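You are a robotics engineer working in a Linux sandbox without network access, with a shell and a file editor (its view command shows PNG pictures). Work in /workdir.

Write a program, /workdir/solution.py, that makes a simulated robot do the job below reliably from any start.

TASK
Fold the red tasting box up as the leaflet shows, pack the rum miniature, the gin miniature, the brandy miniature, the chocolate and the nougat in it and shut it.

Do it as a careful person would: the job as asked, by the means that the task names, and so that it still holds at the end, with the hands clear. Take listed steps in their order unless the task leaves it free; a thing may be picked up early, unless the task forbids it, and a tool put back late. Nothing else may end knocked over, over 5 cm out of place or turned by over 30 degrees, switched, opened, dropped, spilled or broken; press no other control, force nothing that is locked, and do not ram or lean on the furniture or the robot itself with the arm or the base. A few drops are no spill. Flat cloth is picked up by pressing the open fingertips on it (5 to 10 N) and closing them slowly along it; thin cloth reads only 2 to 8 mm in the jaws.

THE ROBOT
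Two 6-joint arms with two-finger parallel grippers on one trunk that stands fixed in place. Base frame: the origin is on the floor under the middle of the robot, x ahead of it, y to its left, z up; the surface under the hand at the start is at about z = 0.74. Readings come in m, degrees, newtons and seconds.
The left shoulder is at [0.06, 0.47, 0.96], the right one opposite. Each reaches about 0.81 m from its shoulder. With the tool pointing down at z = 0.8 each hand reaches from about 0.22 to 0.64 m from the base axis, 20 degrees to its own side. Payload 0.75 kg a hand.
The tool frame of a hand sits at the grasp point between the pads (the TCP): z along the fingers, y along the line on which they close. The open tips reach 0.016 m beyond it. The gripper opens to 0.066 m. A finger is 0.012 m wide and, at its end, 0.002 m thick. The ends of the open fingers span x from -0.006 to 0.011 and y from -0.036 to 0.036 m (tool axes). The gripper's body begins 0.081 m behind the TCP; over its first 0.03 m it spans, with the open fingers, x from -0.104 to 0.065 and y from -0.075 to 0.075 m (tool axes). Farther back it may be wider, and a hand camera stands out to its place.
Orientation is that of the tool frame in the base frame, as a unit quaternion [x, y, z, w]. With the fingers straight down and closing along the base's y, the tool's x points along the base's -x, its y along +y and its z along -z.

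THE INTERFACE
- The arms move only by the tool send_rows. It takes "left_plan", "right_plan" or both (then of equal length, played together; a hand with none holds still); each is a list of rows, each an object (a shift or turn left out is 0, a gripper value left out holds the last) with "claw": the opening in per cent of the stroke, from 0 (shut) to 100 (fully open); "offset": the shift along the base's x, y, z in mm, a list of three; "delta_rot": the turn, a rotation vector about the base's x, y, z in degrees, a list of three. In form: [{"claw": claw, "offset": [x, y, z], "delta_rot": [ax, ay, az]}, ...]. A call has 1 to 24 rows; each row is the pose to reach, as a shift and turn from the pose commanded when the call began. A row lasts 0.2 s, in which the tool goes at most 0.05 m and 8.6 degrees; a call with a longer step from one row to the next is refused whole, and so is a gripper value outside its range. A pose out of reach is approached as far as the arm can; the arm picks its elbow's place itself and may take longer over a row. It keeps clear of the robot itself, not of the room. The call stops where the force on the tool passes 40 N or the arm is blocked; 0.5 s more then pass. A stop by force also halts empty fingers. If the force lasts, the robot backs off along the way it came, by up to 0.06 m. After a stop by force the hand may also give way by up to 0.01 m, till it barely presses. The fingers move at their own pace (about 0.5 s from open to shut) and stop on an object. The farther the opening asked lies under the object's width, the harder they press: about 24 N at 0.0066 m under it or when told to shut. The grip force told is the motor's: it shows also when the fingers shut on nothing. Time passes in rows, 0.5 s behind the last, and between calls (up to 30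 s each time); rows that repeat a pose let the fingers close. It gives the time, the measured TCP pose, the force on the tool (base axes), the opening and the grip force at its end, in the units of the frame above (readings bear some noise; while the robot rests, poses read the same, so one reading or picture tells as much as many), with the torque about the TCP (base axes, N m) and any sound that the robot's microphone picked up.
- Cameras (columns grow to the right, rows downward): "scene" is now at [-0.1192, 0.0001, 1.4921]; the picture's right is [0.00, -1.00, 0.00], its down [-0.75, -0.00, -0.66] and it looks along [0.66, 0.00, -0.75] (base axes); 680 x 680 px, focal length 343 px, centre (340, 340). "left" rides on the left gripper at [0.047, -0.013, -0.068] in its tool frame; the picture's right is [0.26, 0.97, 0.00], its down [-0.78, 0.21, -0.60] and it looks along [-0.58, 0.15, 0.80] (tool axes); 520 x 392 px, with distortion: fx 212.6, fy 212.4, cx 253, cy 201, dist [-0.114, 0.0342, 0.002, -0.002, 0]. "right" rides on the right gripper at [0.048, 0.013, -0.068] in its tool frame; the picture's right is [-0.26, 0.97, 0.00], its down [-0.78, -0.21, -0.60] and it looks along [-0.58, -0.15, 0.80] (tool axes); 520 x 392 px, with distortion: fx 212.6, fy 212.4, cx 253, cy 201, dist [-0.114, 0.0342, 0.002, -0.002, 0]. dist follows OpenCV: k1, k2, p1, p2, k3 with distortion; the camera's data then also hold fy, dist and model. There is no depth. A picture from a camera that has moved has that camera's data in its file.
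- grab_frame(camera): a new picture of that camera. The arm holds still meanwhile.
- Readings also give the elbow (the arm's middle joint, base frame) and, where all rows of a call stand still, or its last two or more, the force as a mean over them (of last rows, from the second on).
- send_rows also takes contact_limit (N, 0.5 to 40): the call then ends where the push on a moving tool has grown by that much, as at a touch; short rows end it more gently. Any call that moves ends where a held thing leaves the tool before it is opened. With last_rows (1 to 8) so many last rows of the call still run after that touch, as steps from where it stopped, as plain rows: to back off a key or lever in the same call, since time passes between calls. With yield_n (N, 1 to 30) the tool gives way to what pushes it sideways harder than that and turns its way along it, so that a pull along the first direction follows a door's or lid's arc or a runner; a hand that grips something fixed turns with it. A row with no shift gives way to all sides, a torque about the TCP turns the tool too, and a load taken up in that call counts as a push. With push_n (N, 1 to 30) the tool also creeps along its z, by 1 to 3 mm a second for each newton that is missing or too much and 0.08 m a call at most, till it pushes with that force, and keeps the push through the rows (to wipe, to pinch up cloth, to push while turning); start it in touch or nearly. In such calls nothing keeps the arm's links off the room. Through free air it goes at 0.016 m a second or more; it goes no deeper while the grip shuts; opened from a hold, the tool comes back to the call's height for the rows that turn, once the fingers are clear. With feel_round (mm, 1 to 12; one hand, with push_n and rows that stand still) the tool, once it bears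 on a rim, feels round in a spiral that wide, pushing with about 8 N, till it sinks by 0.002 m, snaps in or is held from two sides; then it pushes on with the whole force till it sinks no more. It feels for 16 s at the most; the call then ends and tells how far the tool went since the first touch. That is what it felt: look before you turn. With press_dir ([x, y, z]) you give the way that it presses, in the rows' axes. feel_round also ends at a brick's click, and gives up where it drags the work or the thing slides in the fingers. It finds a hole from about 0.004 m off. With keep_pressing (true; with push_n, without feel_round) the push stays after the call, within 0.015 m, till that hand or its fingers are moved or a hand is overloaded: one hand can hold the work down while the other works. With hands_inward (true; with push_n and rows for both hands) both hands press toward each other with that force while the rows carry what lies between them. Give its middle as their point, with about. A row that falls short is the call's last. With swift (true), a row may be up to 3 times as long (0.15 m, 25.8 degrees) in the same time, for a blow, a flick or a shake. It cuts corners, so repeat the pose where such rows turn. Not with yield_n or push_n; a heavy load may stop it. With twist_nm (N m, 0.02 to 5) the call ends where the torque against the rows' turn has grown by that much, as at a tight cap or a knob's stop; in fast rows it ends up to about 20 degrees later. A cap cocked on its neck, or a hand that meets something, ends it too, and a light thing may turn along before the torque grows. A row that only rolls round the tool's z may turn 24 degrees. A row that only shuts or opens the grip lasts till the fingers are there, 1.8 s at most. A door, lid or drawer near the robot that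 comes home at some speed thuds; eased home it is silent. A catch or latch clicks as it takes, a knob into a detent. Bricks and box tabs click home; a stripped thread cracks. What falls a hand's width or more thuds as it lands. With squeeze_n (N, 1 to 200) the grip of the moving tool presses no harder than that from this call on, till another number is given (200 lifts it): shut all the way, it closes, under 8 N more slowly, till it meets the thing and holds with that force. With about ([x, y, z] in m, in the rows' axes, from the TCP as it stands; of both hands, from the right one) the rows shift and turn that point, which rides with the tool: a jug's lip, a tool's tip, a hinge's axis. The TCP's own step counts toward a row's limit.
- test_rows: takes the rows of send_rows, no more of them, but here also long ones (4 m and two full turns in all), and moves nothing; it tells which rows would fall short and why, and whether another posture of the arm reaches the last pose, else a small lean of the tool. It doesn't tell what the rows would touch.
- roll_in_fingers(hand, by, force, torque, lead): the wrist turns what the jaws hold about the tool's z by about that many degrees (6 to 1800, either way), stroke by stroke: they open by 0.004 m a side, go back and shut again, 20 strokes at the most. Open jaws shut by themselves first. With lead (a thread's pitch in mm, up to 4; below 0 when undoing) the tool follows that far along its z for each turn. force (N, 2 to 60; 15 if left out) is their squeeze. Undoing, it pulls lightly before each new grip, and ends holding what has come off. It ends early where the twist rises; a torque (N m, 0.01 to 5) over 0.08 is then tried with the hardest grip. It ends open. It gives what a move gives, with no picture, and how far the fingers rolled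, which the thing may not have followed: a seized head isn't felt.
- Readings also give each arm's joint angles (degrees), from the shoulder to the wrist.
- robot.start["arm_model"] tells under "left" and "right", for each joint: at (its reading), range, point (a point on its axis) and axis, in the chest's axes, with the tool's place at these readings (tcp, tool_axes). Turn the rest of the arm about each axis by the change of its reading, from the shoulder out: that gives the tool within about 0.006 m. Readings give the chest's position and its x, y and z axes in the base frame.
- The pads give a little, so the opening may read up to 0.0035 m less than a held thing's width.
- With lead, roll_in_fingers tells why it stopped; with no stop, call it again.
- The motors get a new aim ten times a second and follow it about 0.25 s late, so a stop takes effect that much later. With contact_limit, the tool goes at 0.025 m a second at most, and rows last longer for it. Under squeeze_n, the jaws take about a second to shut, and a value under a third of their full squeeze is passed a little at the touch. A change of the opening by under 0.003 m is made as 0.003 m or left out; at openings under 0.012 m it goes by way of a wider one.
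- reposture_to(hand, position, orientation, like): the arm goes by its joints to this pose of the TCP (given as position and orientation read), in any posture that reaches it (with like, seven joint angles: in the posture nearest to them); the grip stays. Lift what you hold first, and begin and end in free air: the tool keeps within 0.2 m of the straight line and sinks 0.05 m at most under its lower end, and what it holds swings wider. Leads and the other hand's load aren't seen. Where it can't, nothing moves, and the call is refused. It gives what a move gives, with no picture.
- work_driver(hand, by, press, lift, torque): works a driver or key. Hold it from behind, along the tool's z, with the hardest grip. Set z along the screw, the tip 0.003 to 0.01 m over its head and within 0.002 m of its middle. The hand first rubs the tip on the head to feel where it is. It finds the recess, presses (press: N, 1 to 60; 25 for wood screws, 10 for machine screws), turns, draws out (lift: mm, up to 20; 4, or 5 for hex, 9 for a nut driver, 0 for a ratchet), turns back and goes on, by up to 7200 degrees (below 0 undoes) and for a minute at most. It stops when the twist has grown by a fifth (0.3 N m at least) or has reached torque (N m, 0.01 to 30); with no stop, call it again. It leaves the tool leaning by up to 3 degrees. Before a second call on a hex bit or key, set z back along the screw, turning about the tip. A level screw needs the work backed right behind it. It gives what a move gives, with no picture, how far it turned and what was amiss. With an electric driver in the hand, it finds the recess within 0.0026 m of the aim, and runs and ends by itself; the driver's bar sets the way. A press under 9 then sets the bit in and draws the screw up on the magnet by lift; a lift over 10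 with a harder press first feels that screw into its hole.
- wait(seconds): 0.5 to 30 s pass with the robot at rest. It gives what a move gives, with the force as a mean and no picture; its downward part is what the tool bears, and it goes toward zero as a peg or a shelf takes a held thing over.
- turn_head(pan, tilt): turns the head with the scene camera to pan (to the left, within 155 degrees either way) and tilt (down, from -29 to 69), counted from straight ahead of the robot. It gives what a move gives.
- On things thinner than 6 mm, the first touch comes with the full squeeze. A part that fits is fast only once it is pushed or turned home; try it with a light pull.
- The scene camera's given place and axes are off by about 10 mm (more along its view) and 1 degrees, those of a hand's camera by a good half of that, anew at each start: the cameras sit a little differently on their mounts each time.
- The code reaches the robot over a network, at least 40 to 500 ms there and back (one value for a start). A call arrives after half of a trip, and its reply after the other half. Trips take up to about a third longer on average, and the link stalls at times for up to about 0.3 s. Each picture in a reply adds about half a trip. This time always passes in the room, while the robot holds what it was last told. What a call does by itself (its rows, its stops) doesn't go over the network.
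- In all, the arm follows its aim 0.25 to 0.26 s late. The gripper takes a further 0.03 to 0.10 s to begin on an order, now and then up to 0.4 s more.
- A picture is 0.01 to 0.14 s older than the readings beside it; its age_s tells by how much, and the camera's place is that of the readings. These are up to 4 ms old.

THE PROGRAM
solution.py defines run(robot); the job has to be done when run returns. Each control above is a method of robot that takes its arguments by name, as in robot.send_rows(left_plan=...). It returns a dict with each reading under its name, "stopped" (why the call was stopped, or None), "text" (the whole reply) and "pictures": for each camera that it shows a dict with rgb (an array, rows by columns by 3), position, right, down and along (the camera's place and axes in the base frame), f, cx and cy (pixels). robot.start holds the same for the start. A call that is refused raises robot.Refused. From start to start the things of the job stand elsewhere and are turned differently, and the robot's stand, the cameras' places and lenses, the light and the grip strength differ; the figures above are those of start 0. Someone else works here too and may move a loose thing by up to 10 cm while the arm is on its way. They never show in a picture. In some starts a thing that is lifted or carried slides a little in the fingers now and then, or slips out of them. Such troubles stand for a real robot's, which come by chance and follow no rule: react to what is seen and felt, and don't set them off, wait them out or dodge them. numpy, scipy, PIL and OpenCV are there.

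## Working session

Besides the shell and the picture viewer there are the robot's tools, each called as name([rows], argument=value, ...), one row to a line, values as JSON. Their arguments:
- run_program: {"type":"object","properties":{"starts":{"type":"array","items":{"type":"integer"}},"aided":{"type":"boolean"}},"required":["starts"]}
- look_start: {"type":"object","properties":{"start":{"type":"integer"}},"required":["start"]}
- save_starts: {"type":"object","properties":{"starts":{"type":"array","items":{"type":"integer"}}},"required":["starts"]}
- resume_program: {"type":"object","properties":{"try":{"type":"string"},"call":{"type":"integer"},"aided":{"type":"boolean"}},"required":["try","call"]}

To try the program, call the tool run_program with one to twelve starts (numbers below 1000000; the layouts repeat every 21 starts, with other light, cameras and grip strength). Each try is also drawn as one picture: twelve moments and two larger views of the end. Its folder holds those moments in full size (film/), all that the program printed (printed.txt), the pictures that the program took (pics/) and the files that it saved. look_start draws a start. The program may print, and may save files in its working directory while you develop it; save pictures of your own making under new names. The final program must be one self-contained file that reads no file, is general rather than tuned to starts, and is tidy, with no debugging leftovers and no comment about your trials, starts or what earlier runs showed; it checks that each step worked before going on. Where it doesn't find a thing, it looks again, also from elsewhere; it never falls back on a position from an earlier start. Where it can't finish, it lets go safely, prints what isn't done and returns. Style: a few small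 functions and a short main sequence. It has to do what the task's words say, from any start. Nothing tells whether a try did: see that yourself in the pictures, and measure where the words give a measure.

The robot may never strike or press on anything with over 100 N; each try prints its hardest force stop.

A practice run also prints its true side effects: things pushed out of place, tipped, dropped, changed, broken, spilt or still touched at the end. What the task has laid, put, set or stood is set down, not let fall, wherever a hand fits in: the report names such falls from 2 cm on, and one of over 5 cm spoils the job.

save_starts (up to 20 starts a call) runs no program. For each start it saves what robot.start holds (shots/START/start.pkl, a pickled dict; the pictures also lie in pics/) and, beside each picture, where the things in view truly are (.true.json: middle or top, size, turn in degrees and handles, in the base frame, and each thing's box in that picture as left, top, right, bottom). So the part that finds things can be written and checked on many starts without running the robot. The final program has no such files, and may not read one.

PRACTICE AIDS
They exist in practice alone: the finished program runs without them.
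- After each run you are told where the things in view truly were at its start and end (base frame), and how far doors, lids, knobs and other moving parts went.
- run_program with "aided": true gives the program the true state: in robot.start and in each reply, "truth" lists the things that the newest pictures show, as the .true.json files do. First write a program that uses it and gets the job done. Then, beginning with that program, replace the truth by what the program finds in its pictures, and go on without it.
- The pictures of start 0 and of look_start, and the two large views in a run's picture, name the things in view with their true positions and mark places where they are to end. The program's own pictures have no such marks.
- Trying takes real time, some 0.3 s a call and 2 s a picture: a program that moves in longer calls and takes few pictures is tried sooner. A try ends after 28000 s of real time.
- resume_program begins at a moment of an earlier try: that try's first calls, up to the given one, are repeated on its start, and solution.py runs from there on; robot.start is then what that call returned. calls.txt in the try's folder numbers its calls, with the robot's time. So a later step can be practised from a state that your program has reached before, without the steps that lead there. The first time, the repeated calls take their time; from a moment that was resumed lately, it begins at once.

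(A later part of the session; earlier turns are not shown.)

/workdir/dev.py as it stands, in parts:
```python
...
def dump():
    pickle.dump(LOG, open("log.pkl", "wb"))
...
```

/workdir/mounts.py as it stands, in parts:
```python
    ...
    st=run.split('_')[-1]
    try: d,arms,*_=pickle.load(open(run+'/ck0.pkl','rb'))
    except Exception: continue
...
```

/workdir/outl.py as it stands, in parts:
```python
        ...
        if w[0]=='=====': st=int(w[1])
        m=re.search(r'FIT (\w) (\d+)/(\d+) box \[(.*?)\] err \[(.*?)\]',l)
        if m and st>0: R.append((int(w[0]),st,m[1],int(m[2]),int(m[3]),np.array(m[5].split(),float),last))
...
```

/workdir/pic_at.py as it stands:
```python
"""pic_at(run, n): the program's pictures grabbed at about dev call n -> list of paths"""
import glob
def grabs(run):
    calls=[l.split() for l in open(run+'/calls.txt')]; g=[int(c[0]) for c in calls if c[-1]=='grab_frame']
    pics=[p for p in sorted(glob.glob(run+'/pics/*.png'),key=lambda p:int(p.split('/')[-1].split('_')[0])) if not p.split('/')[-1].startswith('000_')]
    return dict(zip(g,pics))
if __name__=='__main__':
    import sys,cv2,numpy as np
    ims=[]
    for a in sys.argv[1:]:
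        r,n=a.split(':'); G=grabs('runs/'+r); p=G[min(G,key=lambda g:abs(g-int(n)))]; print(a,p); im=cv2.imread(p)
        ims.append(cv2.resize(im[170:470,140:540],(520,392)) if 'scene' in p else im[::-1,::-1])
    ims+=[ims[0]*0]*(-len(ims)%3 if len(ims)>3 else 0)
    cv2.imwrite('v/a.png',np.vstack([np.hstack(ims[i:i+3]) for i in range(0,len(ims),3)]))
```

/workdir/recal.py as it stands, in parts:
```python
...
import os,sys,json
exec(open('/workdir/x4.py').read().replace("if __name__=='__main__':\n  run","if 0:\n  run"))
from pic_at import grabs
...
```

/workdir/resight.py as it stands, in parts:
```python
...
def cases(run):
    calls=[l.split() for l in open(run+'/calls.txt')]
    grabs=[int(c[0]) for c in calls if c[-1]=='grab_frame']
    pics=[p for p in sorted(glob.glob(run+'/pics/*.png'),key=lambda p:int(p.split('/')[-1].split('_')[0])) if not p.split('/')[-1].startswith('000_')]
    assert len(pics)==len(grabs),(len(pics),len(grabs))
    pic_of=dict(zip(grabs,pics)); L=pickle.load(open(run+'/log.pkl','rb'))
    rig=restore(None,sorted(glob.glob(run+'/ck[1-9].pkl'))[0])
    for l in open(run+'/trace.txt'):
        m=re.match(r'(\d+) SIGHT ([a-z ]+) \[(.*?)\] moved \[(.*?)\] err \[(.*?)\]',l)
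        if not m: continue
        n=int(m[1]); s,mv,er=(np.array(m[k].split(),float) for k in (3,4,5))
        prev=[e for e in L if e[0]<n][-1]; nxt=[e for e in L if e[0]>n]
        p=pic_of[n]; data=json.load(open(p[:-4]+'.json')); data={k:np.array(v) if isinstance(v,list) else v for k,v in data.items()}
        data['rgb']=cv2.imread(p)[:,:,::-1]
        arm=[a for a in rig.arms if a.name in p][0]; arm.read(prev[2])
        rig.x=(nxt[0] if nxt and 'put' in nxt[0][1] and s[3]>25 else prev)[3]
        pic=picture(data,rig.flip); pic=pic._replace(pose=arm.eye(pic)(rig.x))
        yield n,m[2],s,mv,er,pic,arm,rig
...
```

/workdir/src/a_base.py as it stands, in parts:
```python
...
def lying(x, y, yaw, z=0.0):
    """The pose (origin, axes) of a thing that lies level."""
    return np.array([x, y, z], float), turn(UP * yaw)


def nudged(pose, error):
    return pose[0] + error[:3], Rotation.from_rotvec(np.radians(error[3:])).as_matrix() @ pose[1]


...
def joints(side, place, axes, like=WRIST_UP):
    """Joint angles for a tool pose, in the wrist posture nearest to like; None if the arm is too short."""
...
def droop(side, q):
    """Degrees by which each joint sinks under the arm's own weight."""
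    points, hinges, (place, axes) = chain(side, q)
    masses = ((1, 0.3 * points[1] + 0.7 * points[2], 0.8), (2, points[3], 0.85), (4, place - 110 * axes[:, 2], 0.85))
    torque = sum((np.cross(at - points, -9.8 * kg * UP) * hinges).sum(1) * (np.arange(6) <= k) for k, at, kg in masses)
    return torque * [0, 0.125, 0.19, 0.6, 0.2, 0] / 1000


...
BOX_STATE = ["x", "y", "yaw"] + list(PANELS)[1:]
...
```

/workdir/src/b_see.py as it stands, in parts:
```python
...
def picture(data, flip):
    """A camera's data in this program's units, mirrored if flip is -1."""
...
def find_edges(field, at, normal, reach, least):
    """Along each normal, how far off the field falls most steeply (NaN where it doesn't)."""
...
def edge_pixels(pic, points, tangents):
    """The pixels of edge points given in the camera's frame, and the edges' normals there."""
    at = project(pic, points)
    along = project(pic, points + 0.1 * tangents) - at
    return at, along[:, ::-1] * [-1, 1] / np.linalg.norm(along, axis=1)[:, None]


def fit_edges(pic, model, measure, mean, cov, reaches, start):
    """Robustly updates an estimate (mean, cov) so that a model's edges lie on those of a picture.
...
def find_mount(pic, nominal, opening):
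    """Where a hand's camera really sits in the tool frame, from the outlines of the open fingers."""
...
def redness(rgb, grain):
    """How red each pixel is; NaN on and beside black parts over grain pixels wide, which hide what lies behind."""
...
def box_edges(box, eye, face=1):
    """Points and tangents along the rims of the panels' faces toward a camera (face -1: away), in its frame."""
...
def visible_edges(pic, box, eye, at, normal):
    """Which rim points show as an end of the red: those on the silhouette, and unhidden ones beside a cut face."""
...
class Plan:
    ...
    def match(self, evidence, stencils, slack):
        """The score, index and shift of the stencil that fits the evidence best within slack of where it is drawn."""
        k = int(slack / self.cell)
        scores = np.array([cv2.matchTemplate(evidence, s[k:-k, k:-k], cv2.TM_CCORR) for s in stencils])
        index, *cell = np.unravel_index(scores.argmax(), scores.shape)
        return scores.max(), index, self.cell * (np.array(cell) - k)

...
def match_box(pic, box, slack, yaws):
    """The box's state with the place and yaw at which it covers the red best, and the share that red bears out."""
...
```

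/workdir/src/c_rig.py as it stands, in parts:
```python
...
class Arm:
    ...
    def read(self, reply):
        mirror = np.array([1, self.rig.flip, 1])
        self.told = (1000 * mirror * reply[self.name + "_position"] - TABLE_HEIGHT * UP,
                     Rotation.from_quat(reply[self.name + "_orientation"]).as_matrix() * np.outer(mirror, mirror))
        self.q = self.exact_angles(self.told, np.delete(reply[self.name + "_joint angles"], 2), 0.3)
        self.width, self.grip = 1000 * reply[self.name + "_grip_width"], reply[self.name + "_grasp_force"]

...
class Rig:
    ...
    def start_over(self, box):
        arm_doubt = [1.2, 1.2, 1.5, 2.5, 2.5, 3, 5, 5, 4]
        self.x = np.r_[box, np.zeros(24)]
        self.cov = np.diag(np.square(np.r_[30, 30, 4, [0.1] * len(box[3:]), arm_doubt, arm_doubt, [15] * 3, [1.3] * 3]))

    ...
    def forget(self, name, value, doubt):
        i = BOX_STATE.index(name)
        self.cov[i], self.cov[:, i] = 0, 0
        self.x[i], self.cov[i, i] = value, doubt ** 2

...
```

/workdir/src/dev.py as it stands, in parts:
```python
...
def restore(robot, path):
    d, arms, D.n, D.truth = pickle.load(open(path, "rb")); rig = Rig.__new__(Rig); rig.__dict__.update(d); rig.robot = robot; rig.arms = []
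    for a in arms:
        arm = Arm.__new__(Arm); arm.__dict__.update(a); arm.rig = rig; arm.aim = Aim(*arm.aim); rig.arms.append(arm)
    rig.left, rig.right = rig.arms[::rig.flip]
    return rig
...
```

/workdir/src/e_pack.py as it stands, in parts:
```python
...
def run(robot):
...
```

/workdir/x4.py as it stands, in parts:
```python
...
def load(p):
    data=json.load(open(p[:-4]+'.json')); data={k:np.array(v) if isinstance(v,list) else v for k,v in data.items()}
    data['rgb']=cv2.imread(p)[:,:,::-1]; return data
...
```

```bash
cd /workdir && cat > ov.py <<'EOF'
"""ov.py RUN name name ... : overlays in a 3-wide sheet"""
import sys,cv2,numpy as np,glob
r='runs/'+sys.argv[1]+'/'
ims=[cv2.resize(cv2.imread(f),(520,392)) for k in sys.argv[2:] for f in sorted(glob.glob(r+f'{int(k):04d}_*.jpg'))]
ims+=[ims[0]*0]*(-len(ims)%3 if len(ims)>3 else 0)
cv2.imwrite('v/a.png',np.vstack([np.hstack(ims[i:i+3]) for i in range(0,len(ims),3)]))
EOF
python3 ov.py 084_start30 22 24 26 29 31 34; for r in runs/08[0-4]_*; do echo $(basename $r) $(grep -E "^[0-9]+ FIT [LR]" $r/trace.txt | head -12 | awk '{printf "%s ", $4}') $(grep -E "^[0-9]+ FIT L" $r/trace.txt | sed -n 6p | sed 's/.*  \[/[/') $(grep -E "^[0-9]+ FIT R" $r/trace.txt | sed -n 6p | sed 's/.*  \[/[/'); done | cut -c1-230
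```

```text
080_start0 256/256 192/210 153/154 170/173 160/163 161/179 259/261 53/55 162/168 157/161 239/243 126/133 [ 0.2 0.1 0.2 1.9 -0.9 -2.1 5.4 -4.8 2. ] [-1.1 0. 0. -0.8 2.4 -2.3 5.1 -7.5 0.2]
080_start1 290/290 195/200 225/230 259/262 221/223 163/166 300/303 185/188 191/193 199/201 165/165 147/156 [-1.3 -0.7 0.6 3.1 -2. 1.6 0.7 0.2 -0.4] [ 0.1 0.6 -0.2 -2.1 1.6 -1.4 5.3 1.3 3.4]
080_start13 258/259 102/115 163/167 192/196 178/179 135/165 184/200 93/108 140/146 234/246 157/161 127/129 [ 1.1 0.3 -0.4 1.8 -2.4 -2. -0.1 -5.5 1.4] [ -0.5 0.2 0.6 -0.8 -3.3 4. -10.2 -5.5 3.5]
080_start2 279/281 117/121 181/185 237/240 224/228 109/111 245/246 171/173 176/178 218/220 177/178 165/168 [ 0.6 -0.2 0.6 1.4 -1.4 -0.4 1.1 -2.6 3.6] [-0.6 -0.5 0.5 0.3 0.2 1.4 -3.6 -2.3 -0.6]
080_start5 319/319 219/221 235/238 289/296 225/227 156/166 317/319 226/228 233/236 214/215 182/182 169/172 [ 1.2 0.2 0.6 -6.3 -0.1 -0.1 3.5 -4.3 1.7] [ 0.4 0.4 -0.8 -1.3 2.3 4.4 4.8 4.3 -0.4]
080_start9 214/214 55/55 172/174 134/141 231/233 77/77 35/68 126/146 89/123 156/158 126/130 169/172 [-0.9 -0.2 0.1 1.4 0.6 -2.9 -0.6 4.4 -0.5] [-2.9 -0.4 0.2 10.1 -2.4 -2.2 -1.7 -1.4 4.4]
081_start5 47/49 48/48 45/46 7/15 101/108
082_start12 267/269 201/202 183/194 192/196 207/220 149/149 301/302 120/121 177/177 215/218 256/260 118/120 [-0.9 -0. 0.2 1.6 -1.1 -3.1 2.9 -2.8 0.8] [ 0.5 0.1 0.2 -2.9 -0.8 -4.3 2. 1.6 1.3]
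082_start14 342/343 88/90 167/167 182/246 310/312 75/91 226/226 251/275 144/165 179/192 190/194 191/219 [-0.8 -0. -0. -0.6 0.6 -5.2 3.1 0.7 -2.6] [ 0.1 0.1 -0.7 0.8 -0.5 4.6 5. 2.7 -0.6]
082_start15 284/296 225/230 255/261 245/248 162/163 175/176 280/280 179/182 245/246 289/292 244/247 94/97 [ 1. 0.2 0.2 -1.4 1.4 0.1 1.6 -5.5 1.5] [ 0.2 -0. 0.6 -3.2 1. 0.3 -5.3 0.3 0.1]
082_start16 318/319 170/185 270/277 312/315 225/230 94/97 254/256 245/250 259/265 225/228 143/144 179/182 [ 0.2 -0.4 1. -2.2 0.5 1.9 2.9 -0.4 1.5] [ 0.5 -0.1 0.6 -1.4 0.7 -2.7 3.9 2.9 2.3]
082_start21 264/264 201/203 160/173 198/200 146/150 174/177 268/268 72/76 182/185 116/161 238/242 138/141 [-0.5 0.3 -0.1 2. -0.4 -2.6 -5. 4.1 0.8] [ 0.6 -0.2 0.5 -0.8 2.4 -2.6 1.6 5.9 1.4]
082_start26 308/308 200/203 248/253 281/288 236/240 162/166 285/286 219/223 221/225 201/203 190/191 187/197 [ 2. -0.1 1. -6.3 -0.2 0.1 -3.1 -3.1 0.8] [ 0.2 0.2 -0.8 -1.4 2.3 4. -2.9 5.4 -0.9]
082_start29 316/318 226/229 225/229 248/253 210/213 151/152 320/323 223/225 260/262 211/218 198/201 123/131 [-0. -0.5 0.7 3.3 -0.6 -1.1 -0.6 -2.1 0.1] [-0.5 -0.6 0.4 2.1 -0.1 2.9 -5.8 -5.3 -0.6]
082_start31 217/219 127/128 146/152 161/165 171/176 111/113 252/253 121/126 166/170 172/173 184/185 95/95 [-0.3 -0.1 0.8 1.1 -0.6 0.2 -3.5 3.1 2.7] [ 0.5 0.3 -0.5 0.4 -1.2 -1.1 -4.5 1. 2. ]
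082_start32 273/274 117/119 149/152 224/226 228/233 184/188 281/282 142/144 150/158 237/240 185/193 152/161 [ 1. -0.2 0.4 -1.8 0.8 0.4 4.2 -5.6 0.2] [-0.2 0.2 -0.3 0.4 -1.6 -2. -5. -1.7 0.8]
082_start7 136/170 31/54 84/170 73/161 82/116 7/45 245/246 167/170 219/223 198/210 179/185 179/184 [ 1.6 0.3 -1.4 -1.7 1.9 -2.8 0.8 -2.4 -5.8] [ -1.3 -0.9 0.8 1.4 1.6 2.7 2. -15.7 -0.2]
083_start14 345/346 90/92 167/168 189/246 312/313 90/92 224/224 244/282 146/164 178/190 190/194 189/219 [-0.7 0. -0.1 -0.6 0.5 -5.1 3.2 0.9 -1.6] [ 0.1 0. -0.9 0.8 -0.3 4.6 4.7 2.1 -1.9]
083_start16 311/312 179/185 265/270 312/314 225/229 95/98 252/254 257/258 258/263 224/227 145/146 181/183 [ 0.2 -0.5 1. -2.1 0.5 1.9 2.9 -0.4 1.3] [ 0.4 -0.1 0.6 -1.4 0.7 -2.7 3.9 3.1 2.4]
083_start17 262/264 160/163 119/123 190/195 193/197 211/214 272/274 127/129 219/227 218/219 293/295 112/112 [-0. 0.1 0.2 -1.6 1.8 -2.7 -0.5 -1.4 -0.1] [-0.6 -0.5 0.8 2.8 -0.7 -0.7 -0.8 -0.7 0.3]
083_start18 281/281 165/166 287/288 280/282 224/225 85/87 251/254 254/256 279/281 224/229 147/149 184/186 [ 0.9 -0.3 0.6 -0.6 -2.1 2.8 2.9 -2. 3.2] [ 0.2 0.1 0.5 -4.1 2.2 0.5 5.8 3.3 1.9]
083_start19 282/282 207/211 181/187 217/219 233/237 169/171 307/308 144/147 208/214 234/237 225/228 126/126 [-0.9 -0.5 0.9 -1.3 0.9 1.9 -0.5 6. -0.5] [ 1.4 0.5 -1. -2.7 1.6 -1.7 4.5 8.3 1.6]
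083_start20 269/272 188/189 251/258 249/253 234/237 186/193 303/305 187/208 262/266 245/247 170/172 133/134 [ 0.4 -0.9 1.4 0.9 -0.5 2.3 2.6 -6.6 -0.4] [-0.4 -0. 0.3 0.8 2.1 -2. -1.6 -5.9 2.8]
083_start24 266/266 169/171 155/157 231/235 201/204 159/170 259/261 165/166 185/188 278/281 255/256 100/100 [ 1.6 -0. 0.3 -4.1 -1.9 -2. -7. 2.8 0.7] [ 0.8 0.1 0. -2.2 -1.3 0.1 -2.6 4.4 0.9]
083_start25 327/328 197/200 244/250 266/269 220/223 148/159 302/304 239/242 276/279 235/237 170/170 146/152 [ 1.5 0.1 -0. -1.1 -1.5 -1.4 -3.4 -2. 0.9] [-0.4 -0.9 1. -1.2 2. -1.4 -1.2 0.7 -1.8]
083_start32 271/272 119/120 153/155 220/224 230/235 182/185 282/283 138/141 147/155 236/242 188/191 154/162 [ 1. -0.1 0.3 -1.8 0.8 0.4 4.3 -5.2 0.5] [-0.2 0.1 -0.3 0.4 -1.5 -1.9 -4.8 -1.9 0.5]
083_start7 135/170 32/54 27/43 71/103 112/158 15/42 243/244 172/174 221/226 199/207 178/183 181/184 [ 0.7 0.2 -0.5 -1.4 0.4 -4. -0.3 -4. -3.5] [ -1.8 -0.9 0.8 1.4 1.6 2.8 1.3 -13. -0.6]
084_start16 311/312 175/185 256/262 309/311 226/230 93/95 257/259 259/268 257/263 223/227 142/144 170/173 [ 0.4 -0.5 1.1 -2.1 0.5 1.9 0. 1.4 1.3] [ 0.4 -0.1 0.6 -1.4 0.7 -2.7 0.5 2.8 2.4]
084_start27 295/297 237/238 238/239 238/240 157/157 118/133 285/286 194/197 243/248 267/274 222/225 167/171 [-0.9 -0.6 0.9 1.2 -0.5 -0. 1.1 0.6 1. ] [ 0. -0.1 -0. 1.6 -3.2 1.4 -0.5 0.5 0.6]
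084_start30 250/250 111/112 149/198 148/152 222/228 100/100 116/146 92/112 5/20 87/157 54/116 94/132 [-0.8 0.4 -0.8 1.3 1. -3.7 0.9 -2.1 1.6] [-1.9 -1. 0.2 9.4 -1.7 0. 0.5 -0.3 4. ]
084_start33 263/266 80/130 168/196 163/186 221/226 29/83 262/262 82/128 165/192 163/186 213/217 29/80 [-0.5 0.9 -0.1 1.9 -1.5 -3.7 -1.1 0.4 -4.5]
084_start34 253/253 104/104 156/160 191/193 170/171 157/161 221/222 93/111 145/150 219/223 141/146 75/119 [ 0.3 -0.6 0.6 1.8 -2.5 -2.3 -1.3 0.8 -1.5] [-0.3 0.2 0.4 -0.7 -3.7 3.1 -2.8 2.6 4.4]
084_start36 281/285 268/269 254/259 228/231 154/155 177/178 273/274 156/157 254/256 275/278 253/257 95/100 [-0. 0.4 0.1 -1.3 1.3 0.2 0.1 1.6 2.8] [ 0.6 -0.3 0.9 -3. 0.9 0. -0. 4.1 0.9]
084_start39 285/285 167/168 273/276 286/287 219/220 86/86 248/251 270/273 272/277 238/243 160/161 177/178 [ 1. -0.1 0.6 -0.7 -2.1 2.9 -2. -3.9 2.9] [ 0.6 -0.6 1.2 -3.9 2.1 0.5 -1.4 -0.9 -0.5]
084_start7 245/247 158/171 226/230 268/269 231/235 121/123 243/244 180/182 218/225 214/228 183/188 157/160 [ 0.6 -0.3 0.5 -2.6 1.7 -3.7 1.3 -1.5 2.3] [-0. -0.8 0.7 1.3 1.7 2.8 1. -0.3 -0.3]
```

View /workdir/v/a.png

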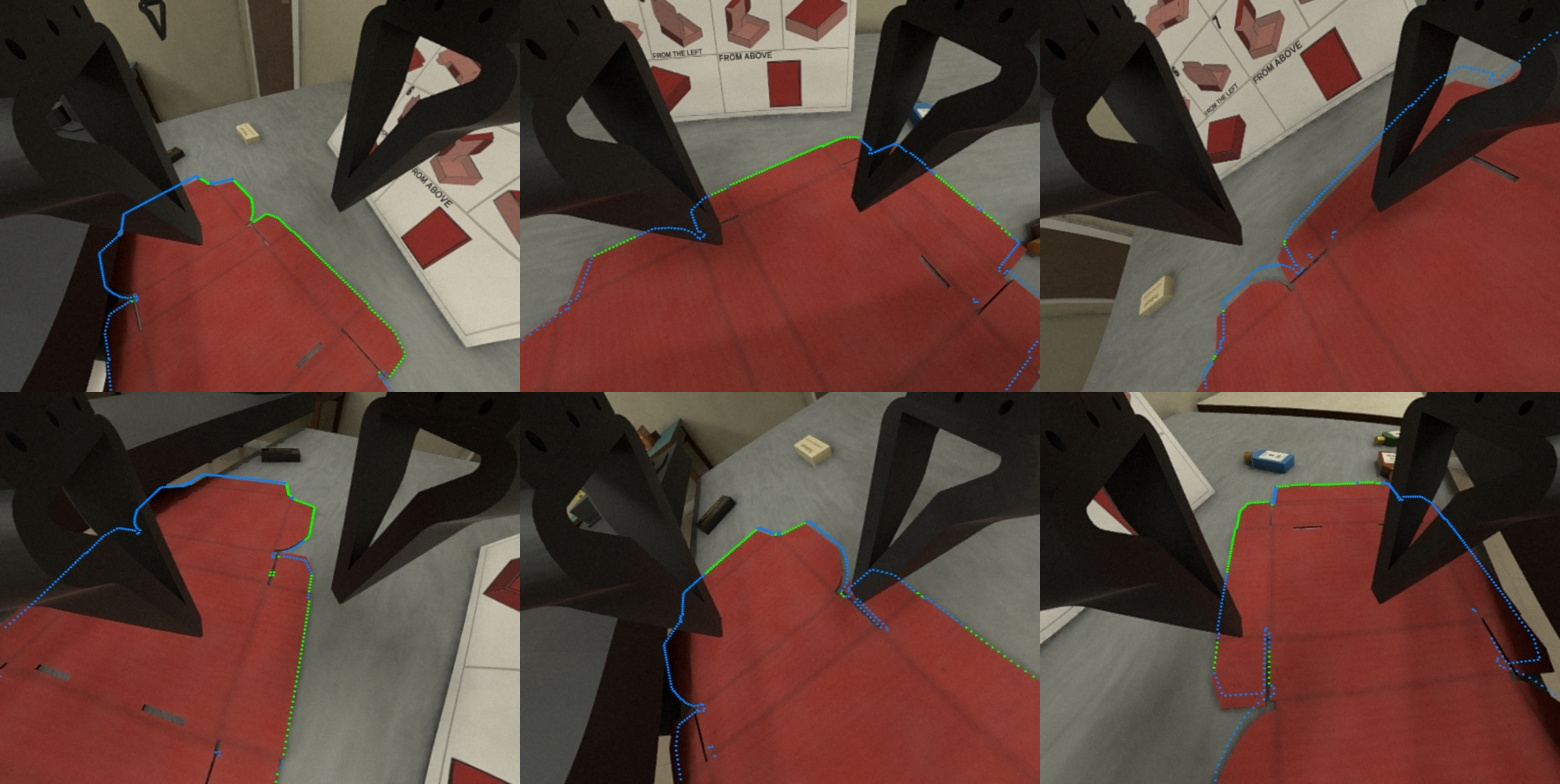

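```bash
cd /workdir && cat resight.py | head -20 && grep -n "rig.fit\|self.fit\|\.close" src/*.py && cat > joint.py <<'EOF'
"""offline: joint fit of the calibration views"""
import os,sys,json
exec(open('/workdir/x4.py').read().replace("if __name__=='__main__':\n  run","if 0:\n  run"))
from pic_at import grabs
from multiprocessing import Pool
N=len(BOX_STATE)
def fit_box(views, mean, cov, reaches, start):
    fields = [redness(pic.rgb, 7 if pic.close else 3) for pic, _ in views]
    def model(x):
        return np.hstack([box_edges(x[:N], eye(x)) for _, eye in views])
    def measure(x, at, normal, reach):
        return np.concatenate([np.where(visible_edges(pic, x[:N], eye(x), a, m), find_edges(field, a, m, reach, 18), np.nan)
            for (pic, eye), field, a, m in zip(views, fields, np.split(at, len(views)), np.split(normal, len(views)))])
    x,c=fit_edges(views[0][0], model, measure, mean, cov, reaches, start)
    off=measure(x,*edge_pixels(views[0][0],*model(x)),8).reshape(len(views),-1)
    return x,c,(np.abs(off)<2).sum(1)/np.isfinite(off).sum(1)
def one(run):
    rig=restore(None,run+'/ck0.pkl'); G=sorted(grabs(run).items()); L=[(n,r,x) for n,_,r,x,_ in pickle.load(open(run+'/log.pkl','rb'))]
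    T=json.load(open(glob.glob(run+'/pics/000_scene.json')[0]))
    for a in rig.arms: a.mount=find_mount(picture(load(run+f'/pics/000_{a.name}.png'),rig.flip),a.nominal,a.width)
    rig.start_over(rig.box); 
    for a in rig.arms: i=a.part.start; rig.cov[i+3,i+3]=16
    rng=np.random.default_rng(1); out=run.split('/')[-1]
    for arm in rig.arms:
        g=[(n,p) for n,p in G if arm.name in p][:6]
        if len(g)<6: continue
        sc=[(n,p) for n,p in G if 'scene' in p and n<g[0][0]][-1]
        pic=picture(load(sc[1]),rig.flip); eye=lambda x,pic=pic: nudged(pic.pose,x[-6:])
        b,_=match_box(pic._replace(pose=eye(rig.x)),rig.box,120,np.arange(-30,31,1.5))
        for nm,v,d in zip(BOX_STATE,b,(48,48,10)): rig.forget(nm,v,d)
        rig.x,rig.cov,_=fit_box([(pic,eye)],rig.x,rig.cov,(5,3,2),rig.x)
        views=[]
        for n,p in g:
            arm.read([r for m,r,_ in L if m<n][-1]); pic=picture(load(p),rig.flip); views.append((pic,arm.eye(pic)))
        R=eval(sys.argv[1]); t=time.time()
        x,c,sh=fit_box(views,rig.x,rig.cov,R,rig.x); t=time.time()-t
        bad=0
        for k in range(int(sys.argv[2])):
            s=x.copy(); s[arm.part][:6]+=rng.choice([-1,1],6)*[1.5,1,1,10,5,5]
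            x2,_,_=fit_box(views,rig.x,rig.cov,R,s); bad+=np.abs(x2-x).max()>1.5
        rig.x,rig.cov=x,c
        old=[x_ for m,r,x_ in L if m>g[-1][0]][0]
        out+=f' | {sh.min():.2f} {x[arm.part]} d{np.abs(x-old)[arm.part][:6].max():.1f} bad{bad}'
    tb=[l for l in open(run+'/trace.txt') if ' FIT R' in l or ' FIT L' in l]
    if len(tb)>=12:
        m=re.search(r'box \[(.*?)\] err \[(.*?)\]',tb[11]); b,e=(np.array(v.split(),float) for v in m.groups()); out+=f' err {rig.x[:3]-(b-e)} was {e}'
    return re.sub(' +',' ',out)
runs={r.split('_')[-1]:r for r in sorted(glob.glob('runs/08[0234]_*')) if r!='runs/084_start33' or 1}
if len(sys.argv)>3: runs={k:v for k,v in runs.items() if k[5:] in sys.argv[3:]}
print(*Pool(2).map(one,runs.values()),sep='\n')
EOF
nproc; time python3 joint.py "(60,45,30,22,14,8,4,3)" 2 9 30 7 14 34 0
```

```text
# offline re-run of the sights of runs:  python3 resight.py 080 [filter]
import sys,glob,re,json,pickle,cv2,numpy as np
src=''.join(open(f'src/{n}.py').read() for n in ('a_base','b_see','c_rig','d_fold','e_pack','dev'))
import __main__; exec(src,__main__.__dict__)
D.f=open('/dev/null','w')
def cases(run):
    calls=[l.split() for l in open(run+'/calls.txt')]
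    grabs=[int(c[0]) for c in calls if c[-1]=='grab_frame']
    pics=[p for p in sorted(glob.glob(run+'/pics/*.png'),key=lambda p:int(p.split('/')[-1].split('_')[0])) if not p.split('/')[-1].startswith('000_')]
    assert len(pics)==len(grabs),(len(pics),len(grabs))
    pic_of=dict(zip(grabs,pics)); L=pickle.load(open(run+'/log.pkl','rb'))
    rig=restore(None,sorted(glob.glob(run+'/ck[1-9].pkl'))[0])
    for l in open(run+'/trace.txt'):
        m=re.match(r'(\d+) SIGHT ([a-z ]+) \[(.*?)\] moved \[(.*?)\] err \[(.*?)\]',l)
        if not m: continue
        n=int(m[1]); s,mv,er=(np.array(m[k].split(),float) for k in (3,4,5))
        prev=[e for e in L if e[0]<n][-1]; nxt=[e for e in L if e[0]>n]
        p=pic_of[n]; data=json.load(open(p[:-4]+'.json')); data={k:np.array(v) if isinstance(v,list) else v for k,v in data.items()}
        data['rgb']=cv2.imread(p)[:,:,::-1]
        arm=[a for a in rig.arms if a.name in p][0]; arm.read(prev[2])
src/c_rig.py:286:        self.fit(*views[0], (5, 3, 2))
src/c_rig.py:291:            self.fit(*views[1], (12, 7, 4, 2.5, 2), arm)
src/c_rig.py:325:            rig.fit(pic, eye, (30, 22, 14, 8, 4, 2.5, 2)[min(k, 2):], arm, None if k else seen)
2
080_start0 | 0.97 [-0.1 -0.2 0. -1. 2.6 -2.3 0.5 -1.4 -1.8] d1.0 bad0 | 0.95 [-0. 0.1 0.3 2. -1.1 -2. -0.3 -0.5 3.4] d0.2 bad0 err [-3.8 -5. -0.9] was [ 0.3 -11.1 -1.2]
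080_start9 | 0.97 [-0.4 0.3 -0.3 1.4 0.4 -3.1 -0.1 0.2 3.7] d0.6 bad0 | 0.81 [-3. -0.3 0.1 10. -2.6 -2.4 -0.2 -1.5 5.4] d0.2 bad0 err [11.2 6.9 0.6] was [5.5 8.1 0.4]
083_start14 | 0.96 [-0.3 0.5 -0.4 -0.6 0.3 -5.2 0.6 0.2 2.7] d0.4 bad0 | 0.69 [-0.7 0.7 -1.2 0.9 0. 3.9 -0. 4.5 1.4] d0.8 bad0 err [7.1 1.3 0.6] was [8.3 5.4 0.8]
084_start7 | 0.92 [ 0.5 -0.7 1.1 -2.6 1.5 -3.5 1.6 -1.7 1.1] d0.5 bad0 | 0.72 [ 0.3 -0.7 0.7 1.1 1.4 3.3 1.6 0.2 1.4] d0.5 bad0 err [-10.3 -0.4 0.2] was [-8.2 -1.1 0.3]
084_start30 | 0.92 [-0.9 0.7 -0.9 1.2 0.6 -4.2 0.4 -1.2 4.8] d0.4 bad0 | 0.73 [-3. -0.4 0.6 9.9 -3.5 -1.6 0.5 -1.7 10.6] d1.7 bad0 err [12.7 6.8 0.1] was [ 6.4 3.7 -0.1]
084_start34 | 0.74 [-0. 0.4 -0.2 1.9 -2.5 -2.4 -1.2 -0. 5. ] d1.0 bad0 | 0.30 [-0.4 1.3 -0.4 -0.4 -3.8 3.1 -2.4 2.4 10.7] d1.1 bad0 err [13.1 -0.3 -0.1] was [10.3 -1.1 -0.1]
real	0m49.500s
user	1m36.249s
sys	0m1.234s
```

```bash
cd /workdir; cat runs/084_start30/pics/000_scene.json | head -c 1500; ls runs/084_start30/pics | head -5; python3 - <<'EOF'
import pickle
L=pickle.load(open('/workdir/runs/084_start30/log.pkl','rb'))
r=L[5][2]; print({k:(v if k not in('truth','text') else '...') for k,v in r.items()}); print(r.get('truth',[])[:2]); print(r['text'][:1500])
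EOF
```

```text
{"position": [-0.1296, -0.0217, 1.4828], "right": [-0.2704, -0.9627, 0.0], "down": [-0.7914, 0.2223, -0.5694], "along": [0.5482, -0.154, -0.822], "f": 352.4, "cx": 340.0, "cy": 340.0, "age_s": 0.087}000_left.json
000_left.png
000_right.json
000_right.png
000_scene.json
{'stopped': None, 'text': '...', 't': 23.3, 'left_position': [0.4432, 0.1388, 0.8554], 'left_orientation': [0.877, 0.48, -0.016, 0.015], 'left_wrist_force': [-4.8, 4.4, 0.2], 'left_wrist_torque': [-0.05, -0.03, 0.05], 'left_grip_width': 0.066, 'left_grasp_force': 0.0, 'left_joint angles': [39.9, 36.1, 0.0, 75.9, 2.4, 67.0, -83.7], 'left_elbow': [0.232, 0.3259, 1.1672], 'right_position': [0.3294, -0.4207, 0.9945], 'right_orientation': [-0.004, 1.0, -0.003, -0.006], 'right_wrist_force': [-0.7, 0.3, 0.6], 'right_wrist_torque': [-0.05, 0.01, -0.06], 'right_grip_width': 0.066, 'right_grasp_force': 0.0, 'right_joint angles': [10.4, -14.0, 0.0, 117.8, -0.1, 77.0, 10.1], 'right_elbow': [0.0461, -0.4728, 1.2649], "left joints allow a turn about the tool's z of": [90.0, -260.0], 'chest position': [-0.0, 0.0002, 0.96], 'chest axes': [[1.0, 0.0, 0.0], [0.0, 1.0, 0.0], [0.0, 0.0, 1.0]], 'head pan, tilt': [-15.7, 55.3], 'truth': '...'}
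[{'name': 'red tasting box', 'centre': [0.33, -0.185, 0.741], 'size': [0.203, 0.153, 0.003], 'yaw': 17.0, 'tilt': 0, 'foot_top_z': [0.74, 0.743]}, {'name': 'rum miniature', 'centre': [0.291, -0.429, 0.75], 'size': [0.042, 0.093, 0.02], 'yaw': 5.0, 'tilt': 0, 'foot_top_z': [0.74, 0.76]}]
t: 23.3
left_position: [0.4432, 0.1388, 0.8554]
left_orientation: [0.877, 0.48, -0.016, 0.015]
left_wrist_force: [-4.8, 4.4, 0.2]
left_wrist_torque: [-0.05, -0.03, 0.05]
left_grip_width: 0.066
left_grasp_force: 0.0
left_joint angles: [39.9, 36.1, 0.0, 75.9, 2.4, 67.0, -83.7]
left_elbow: [0.232, 0.3259, 1.1672]
right_position: [0.3294, -0.4207, 0.9945]
right_orientation: [-0.004, 1.0, -0.003, -0.006]
right_wrist_force: [-0.7, 0.3, 0.6]
right_wrist_torque: [-0.05, 0.01, -0.06]
right_grip_width: 0.066
right_grasp_force: 0.0
right_joint angles: [10.4, -14.0, 0.0, 117.8, -0.1, 77.0, 10.1]
right_elbow: [0.0461, -0.4728, 1.2649]
left joints allow a turn about the tool's z of: [90.0, -260.0]
chest position: [-0.0, 0.0002, 0.96]
chest axes: [[1.0, 0.0, 0.0], [0.0, 1.0, 0.0], [0.0, 0.0, 1.0]]
head pan, tilt: [-15.7, 55.3]
```

```bash
cd /workdir && cat > pv.py <<'EOF'
"""offline: per hand view, the true tool pose (from the true box place) against the readings -> pv.pkl"""
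import os,sys,json
exec(open('/workdir/x4.py').read().replace("if __name__=='__main__':\n  run","if 0:\n  run"))
from pic_at import grabs
from multiprocessing import Pool
N=len(BOX_STATE)
def one(run):
    rig=restore(None,run+'/ck0.pkl'); G=grabs(run); L=pickle.load(open(run+'/log.pkl','rb')); out=[]
    for a in rig.arms: a.mount=find_mount(picture(load(run+f'/pics/000_{a.name}.png'),rig.flip),a.nominal,a.width)
    for l in open(run+'/trace.txt'):
        m=re.match(r'(\d+) FIT ([LR]) (\d+)/(\d+) box \[(.*?)\] err \[(.*?)\]',l)
        if not m or 'nan' in m[6]: continue
        n=int(m[1]); b,e=(np.array(m[k].split(),float) for k in (5,6)); arm=rig.left if m[2]=='L' else rig.right
        prev=[x for x in L if x[0]<n and 'left_position' in x[2]]; nxt=[x for x in L if x[0]>n]
        if not nxt or n not in G or arm.name not in G[n]: continue
        last=None
        qs=[]
        for p in prev[-8:]: arm.read(p[2]); qs.append(arm.q.copy())
        d=np.zeros(6)
        for a,c in zip(qs,qs[1:]): d=np.where(np.abs(c-a)>0.3,np.sign(c-a),d)
        pic=picture(load(G[n]),rig.flip); eye=arm.eye(pic); x0=nxt[0][3].copy(); x0[:3]=b; pose=eye(x0); field=redness(pic.rgb,7)
        def st(v): return np.r_[b,v[6:]],nudged(pose,v[:6])
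        def measure(v,at,nr,reach): return np.where(visible_edges(pic,*st(v),at,nr),find_edges(field,at,nr,reach,18),np.nan)
        v0=np.r_[np.zeros(6),x0[3:N]]; C=np.diag(np.square(np.r_[[12]*3,[2.5]*3,np.where(np.abs(x0[3:N])>1,2,0.05)]))
        v,C=fit_edges(pic,lambda v:box_edges(*st(v)),measure,v0,C,(14,8,4,2.5,2,2),v0)
        off=measure(v,*edge_pixels(pic,*box_edges(*st(v))),5); ok=(np.abs(off)<1).sum(); tot=np.isfinite(off).sum()
        cp,ca=nudged(pose,v[:6]); o,R=lying(*b); to,tR=lying(*(b-e))
        cp,ca=to+tR@R.T@(cp-o),tR@R.T@ca
        out.append(dict(run=run,n=n,side=arm.side,name=arm.name,q=arm.q.copy(),dirn=d,cam=(cp,ca),mount=arm.mount,C=C[:6,:6],ok=ok,tot=tot,box=b-e,width=arm.width,F=prev[-1][2][arm.name+'_wrist_force'],x=x0[arm.part],flat=np.abs(x0[3:N]).max()<2))
    return out
runs={r.split('_')[-1]:r for r in sorted(glob.glob('runs/08[0234]_*'))}
pickle.dump(sum(Pool(2).map(one,runs.values()),[]),open('pv.pkl','wb'))
EOF
time python3 pv.py; cat > pv2.py <<'EOF'
import pickle,sys
exec(open('/workdir/src/a_base.py').read())
np.set_printoptions(precision=1,suppress=True,linewidth=200)
V=pickle.load(open('pv.pkl','rb')); print(len(V))
for v in V:
    if v['run'].split('_')[-1]!=sys.argv[1] or v['side']!=int(sys.argv[2]) or v['ok']<0.8*v['tot']: continue
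    cp,ca=v['cam']; axes=ca@v['mount'][1].T; place=cp-axes@v['mount'][0]; q=joints(v['side'],place,axes,v['q'])
    print(v['n'],v['ok'],v['q'].round(),'err',q-v['q'],'droop',droop(v['side'],v['q'])[1:5],v['dirn'].astype(int),'sd',np.sqrt(np.diag(v['C']))[[2,3,4]])
EOF
python3 pv2.py start34 -1 | cut -c1-190 | head -40
```

```text
1388
22 220 [ 39.  17.  87.  -0.  76. -51.] err [ 1.1 -1.5  2.3 -0.2 -4.2  4.4] droop [ 0.9  0.8  0.  -0. ] [ 1  1 -1  0 -1 -1] sd [0.7 0.1 0.3]
24 110 [53. 24. 89.  0. 70. 49.] err [ 1.5 -1.1  2.  -1.3 -4.3  5.2] droop [ 1.   0.7 -0.  -0. ] [ 1  1  1  1 -1  1] sd [0.9 0.1 0.4]
26 151 [ 36.  23. 106.  48.  42.  -3.] err [ 1.2 -1.2  2.1  0.2 -4.8  3.4] droop [ 0.9  0.7 -0.2 -0. ] [-1 -1  1  1 -1 -1] sd [1.1 0.2 0.3]
29 218 [ 40.  38.  72.   1.  74. -98.] err [ 0.9 -1.3  2.5  0.1 -4.   4. ] droop [ 1.1  0.7 -0.  -0. ] [ 1  1 -1 -1  1 -1] sd [0.8 0.1 0.2]
31 143 [ 45.  48.  55.  18.  99. -50.] err [ 1.  -2.   3.9 -0.1 -5.4  3.8] droop [ 1.2  0.7 -0.1 -0.1] [ 1  1 -1  1  1  1] sd [1.  0.2 0.2]
34 133 [ 53.  39.  72.   1.  73. 113.] err [ 1.4 -1.2  2.2 -1.4 -3.8  4.9] droop [ 1.1  0.7 -0.  -0. ] [ 1 -1  1 -1 -1  1] sd [1.  0.3 0.3]
115 196 [ 52.  26. 104.  -0.  53. -40.] err [ 1.1 -0.7  1.5 -0.  -4.   4.5] droop [ 0.9  0.6  0.  -0. ] [ 1 -1  1 -1 -1  1] sd [0.5 0.1 0.1]
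129 140 [ 54.  26. 103.   1.  55. -41.] err [ 1.2 -0.7  1.5 -0.4 -4.2  4.7] droop [ 0.9  0.6 -0.  -0. ] [ 1 -1  1 -1 -1  1] sd [1.3 0.1 0.3]
143 127 [ 53.  25. 103.   1.  55. -41.] err [ 1.4 -0.8  1.4 -0.4 -4.2  5.6] droop [ 0.9  0.6 -0.  -0. ] [ 1 -1  1 -1 -1  1] sd [1.6 0.1 0.3]
156 158 [ 53.  27. 101.   0.  55. -41.] err [ 1.3 -0.5  1.1 -0.1 -3.8  5.1] droop [ 0.9  0.6 -0.  -0. ] [ 1 -1  1 -1 -1  1] sd [1.2 0.1 0.2]
167 165 [ 42.  44.  70.   0.  71. -53.] err [ 0.9 -1.4  2.9 -0.1 -4.9  4. ] droop [ 1.2  0.7 -0.  -0. ] [-1  1 -1 -1 -1  1] sd [0.9 0.2 0.5]
177 144 [ 41.  44.  69.   0.  70. -54.] err [ 0.8 -1.6  3.3 -0.2 -4.8  4.7] droop [ 1.2  0.7 -0.  -0. ] [-1  1 -1  1  1 -1] sd [0.7 0.2 0.5]
192 91 [ 41.  43.  72.   0.  69. -51.] err [ 0.8 -1.6  3.2 -0.2 -4.9  4.8] droop [ 1.2  0.7 -0.  -0. ] [-1  1 -1  1  1 -1] sd [1.5 0.3 0.6]
206 64 [ 42.  42.  73.   0.  68. -49.] err [ 0.9 -1.3  2.7 -0.1 -4.8  4.2] droop [ 1.1  0.7 -0.  -0. ] [-1  1 -1  1  1 -1] sd [4.2 0.5 0.7]
215 74 [ 42.  41.  74.   0.  67. -48.] err [ 0.9 -1.4  2.6  0.  -4.4  3.9] droop [ 1.1  0.7 -0.  -0. ] [-1  1 -1  1  1 -1] sd [4.  0.5 0.6]
226 66 [ 38.  44.  69.  -0.  69. -53.] err [ 0.9 -1.5  3.1 -0.2 -5.   4.5] droop [ 1.2  0.7  0.  -0. ] [-1  1 -1 -1 -1  1] sd [3.8 0.5 0.8]
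241 75 [ 40.  43.  70.   0.  70. -52.] err [ 1.  -1.3  2.6 -0.2 -4.6  4.8] droop [ 1.2  0.7 -0.  -0. ] [-1  1 -1  1  1 -1] sd [4.9 0.6 0.7]
255 108 [ 42.  47.  61.  -0.  76. -51.] err [ 1.2 -2.1  4.1 -0.7 -5.   5.4] droop [ 1.2  0.7  0.  -0. ] [ 1  1 -1 -1 -1 -1] sd [1.3 0.2 0.3]
269 70 [ 61.  23. 104.   1.  57. 147.] err [ 1.4 -0.6  1.  -0.4 -3.1  5.7] droop [ 0.9  0.6 -0.  -0. ] [ 1 -1  1  1 -1  1] sd [2.8 0.7 0.8]
314 82 [  47.   29.   98.    0.   57. -135.] err [ 1.3 -0.6  1.5 -0.5 -3.5  5. ] droop [ 1.   0.6 -0.  -0. ] [ 1  1 -1 -1 -1 -1] sd [1.2 0.2 0.6]
326 73 [  47.   29.   97.    0.   57. -136.] err [ 1.5 -1.   1.9 -0.7 -3.5  5.1] droop [ 1.   0.6 -0.  -0. ] [-1 -1  1  1 -1 -1] sd [1.3 0.2 0.7]
339 53 [  47.   29.   97.    1.   57. -136.] err [ 1.3 -1.   2.  -0.6 -3.8  5.1] droop [ 1.   0.6 -0.  -0. ] [-1 -1  1  1 -1 -1] sd [1.3 0.2 0.7]
350 36 [  47.   29.   96.    0.   57. -136.] err [ 1.6 -0.9  2.  -0.6 -3.8  5.5] droop [ 1.   0.6 -0.  -0. ] [-1 -1  1  1 -1 -1] sd [1.5 0.3 0.9]
855 30 [ 48.  54.  50.   9.  70. 132.] err [ 1.2 -1.7  3.3 -1.6 -4.3  4.8] droop [ 1.3  0.8 -0.1  0. ] [ 1  1 -1 -1  1  1] sd [3.1 0.8 1. ]
880 33 [ 48.  54.  51.   9.  70. 131.] err [ 1.2 -2.1  4.1 -1.6 -4.9  5. ] droop [ 1.3  0.8 -0.1  0. ] [ 0 -1 -1  1  1  1] sd [3.  0.8 1. ]
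906 20 [ 59.  46.  66.   1.  72. 145.] err [ 1.  -0.9  1.7 -0.4 -3.3  5. ] droop [ 1.2  0.7 -0.  -0. ] [ 1  1 -1 -1  1  1] sd [4.4 1.7 1. ]
935 41 [ 54.  52.  52.   0.  79. 138.] err [ 1.1 -1.4  2.9 -1.  -3.7  5.5] droop [ 1.3  0.8 -0.  -0. ] [ 1  1 -1 -1  1  1] sd [1.3 0.3 1. ]
real	1m43.897s
user	3m3.770s
sys	0m1.158s
```

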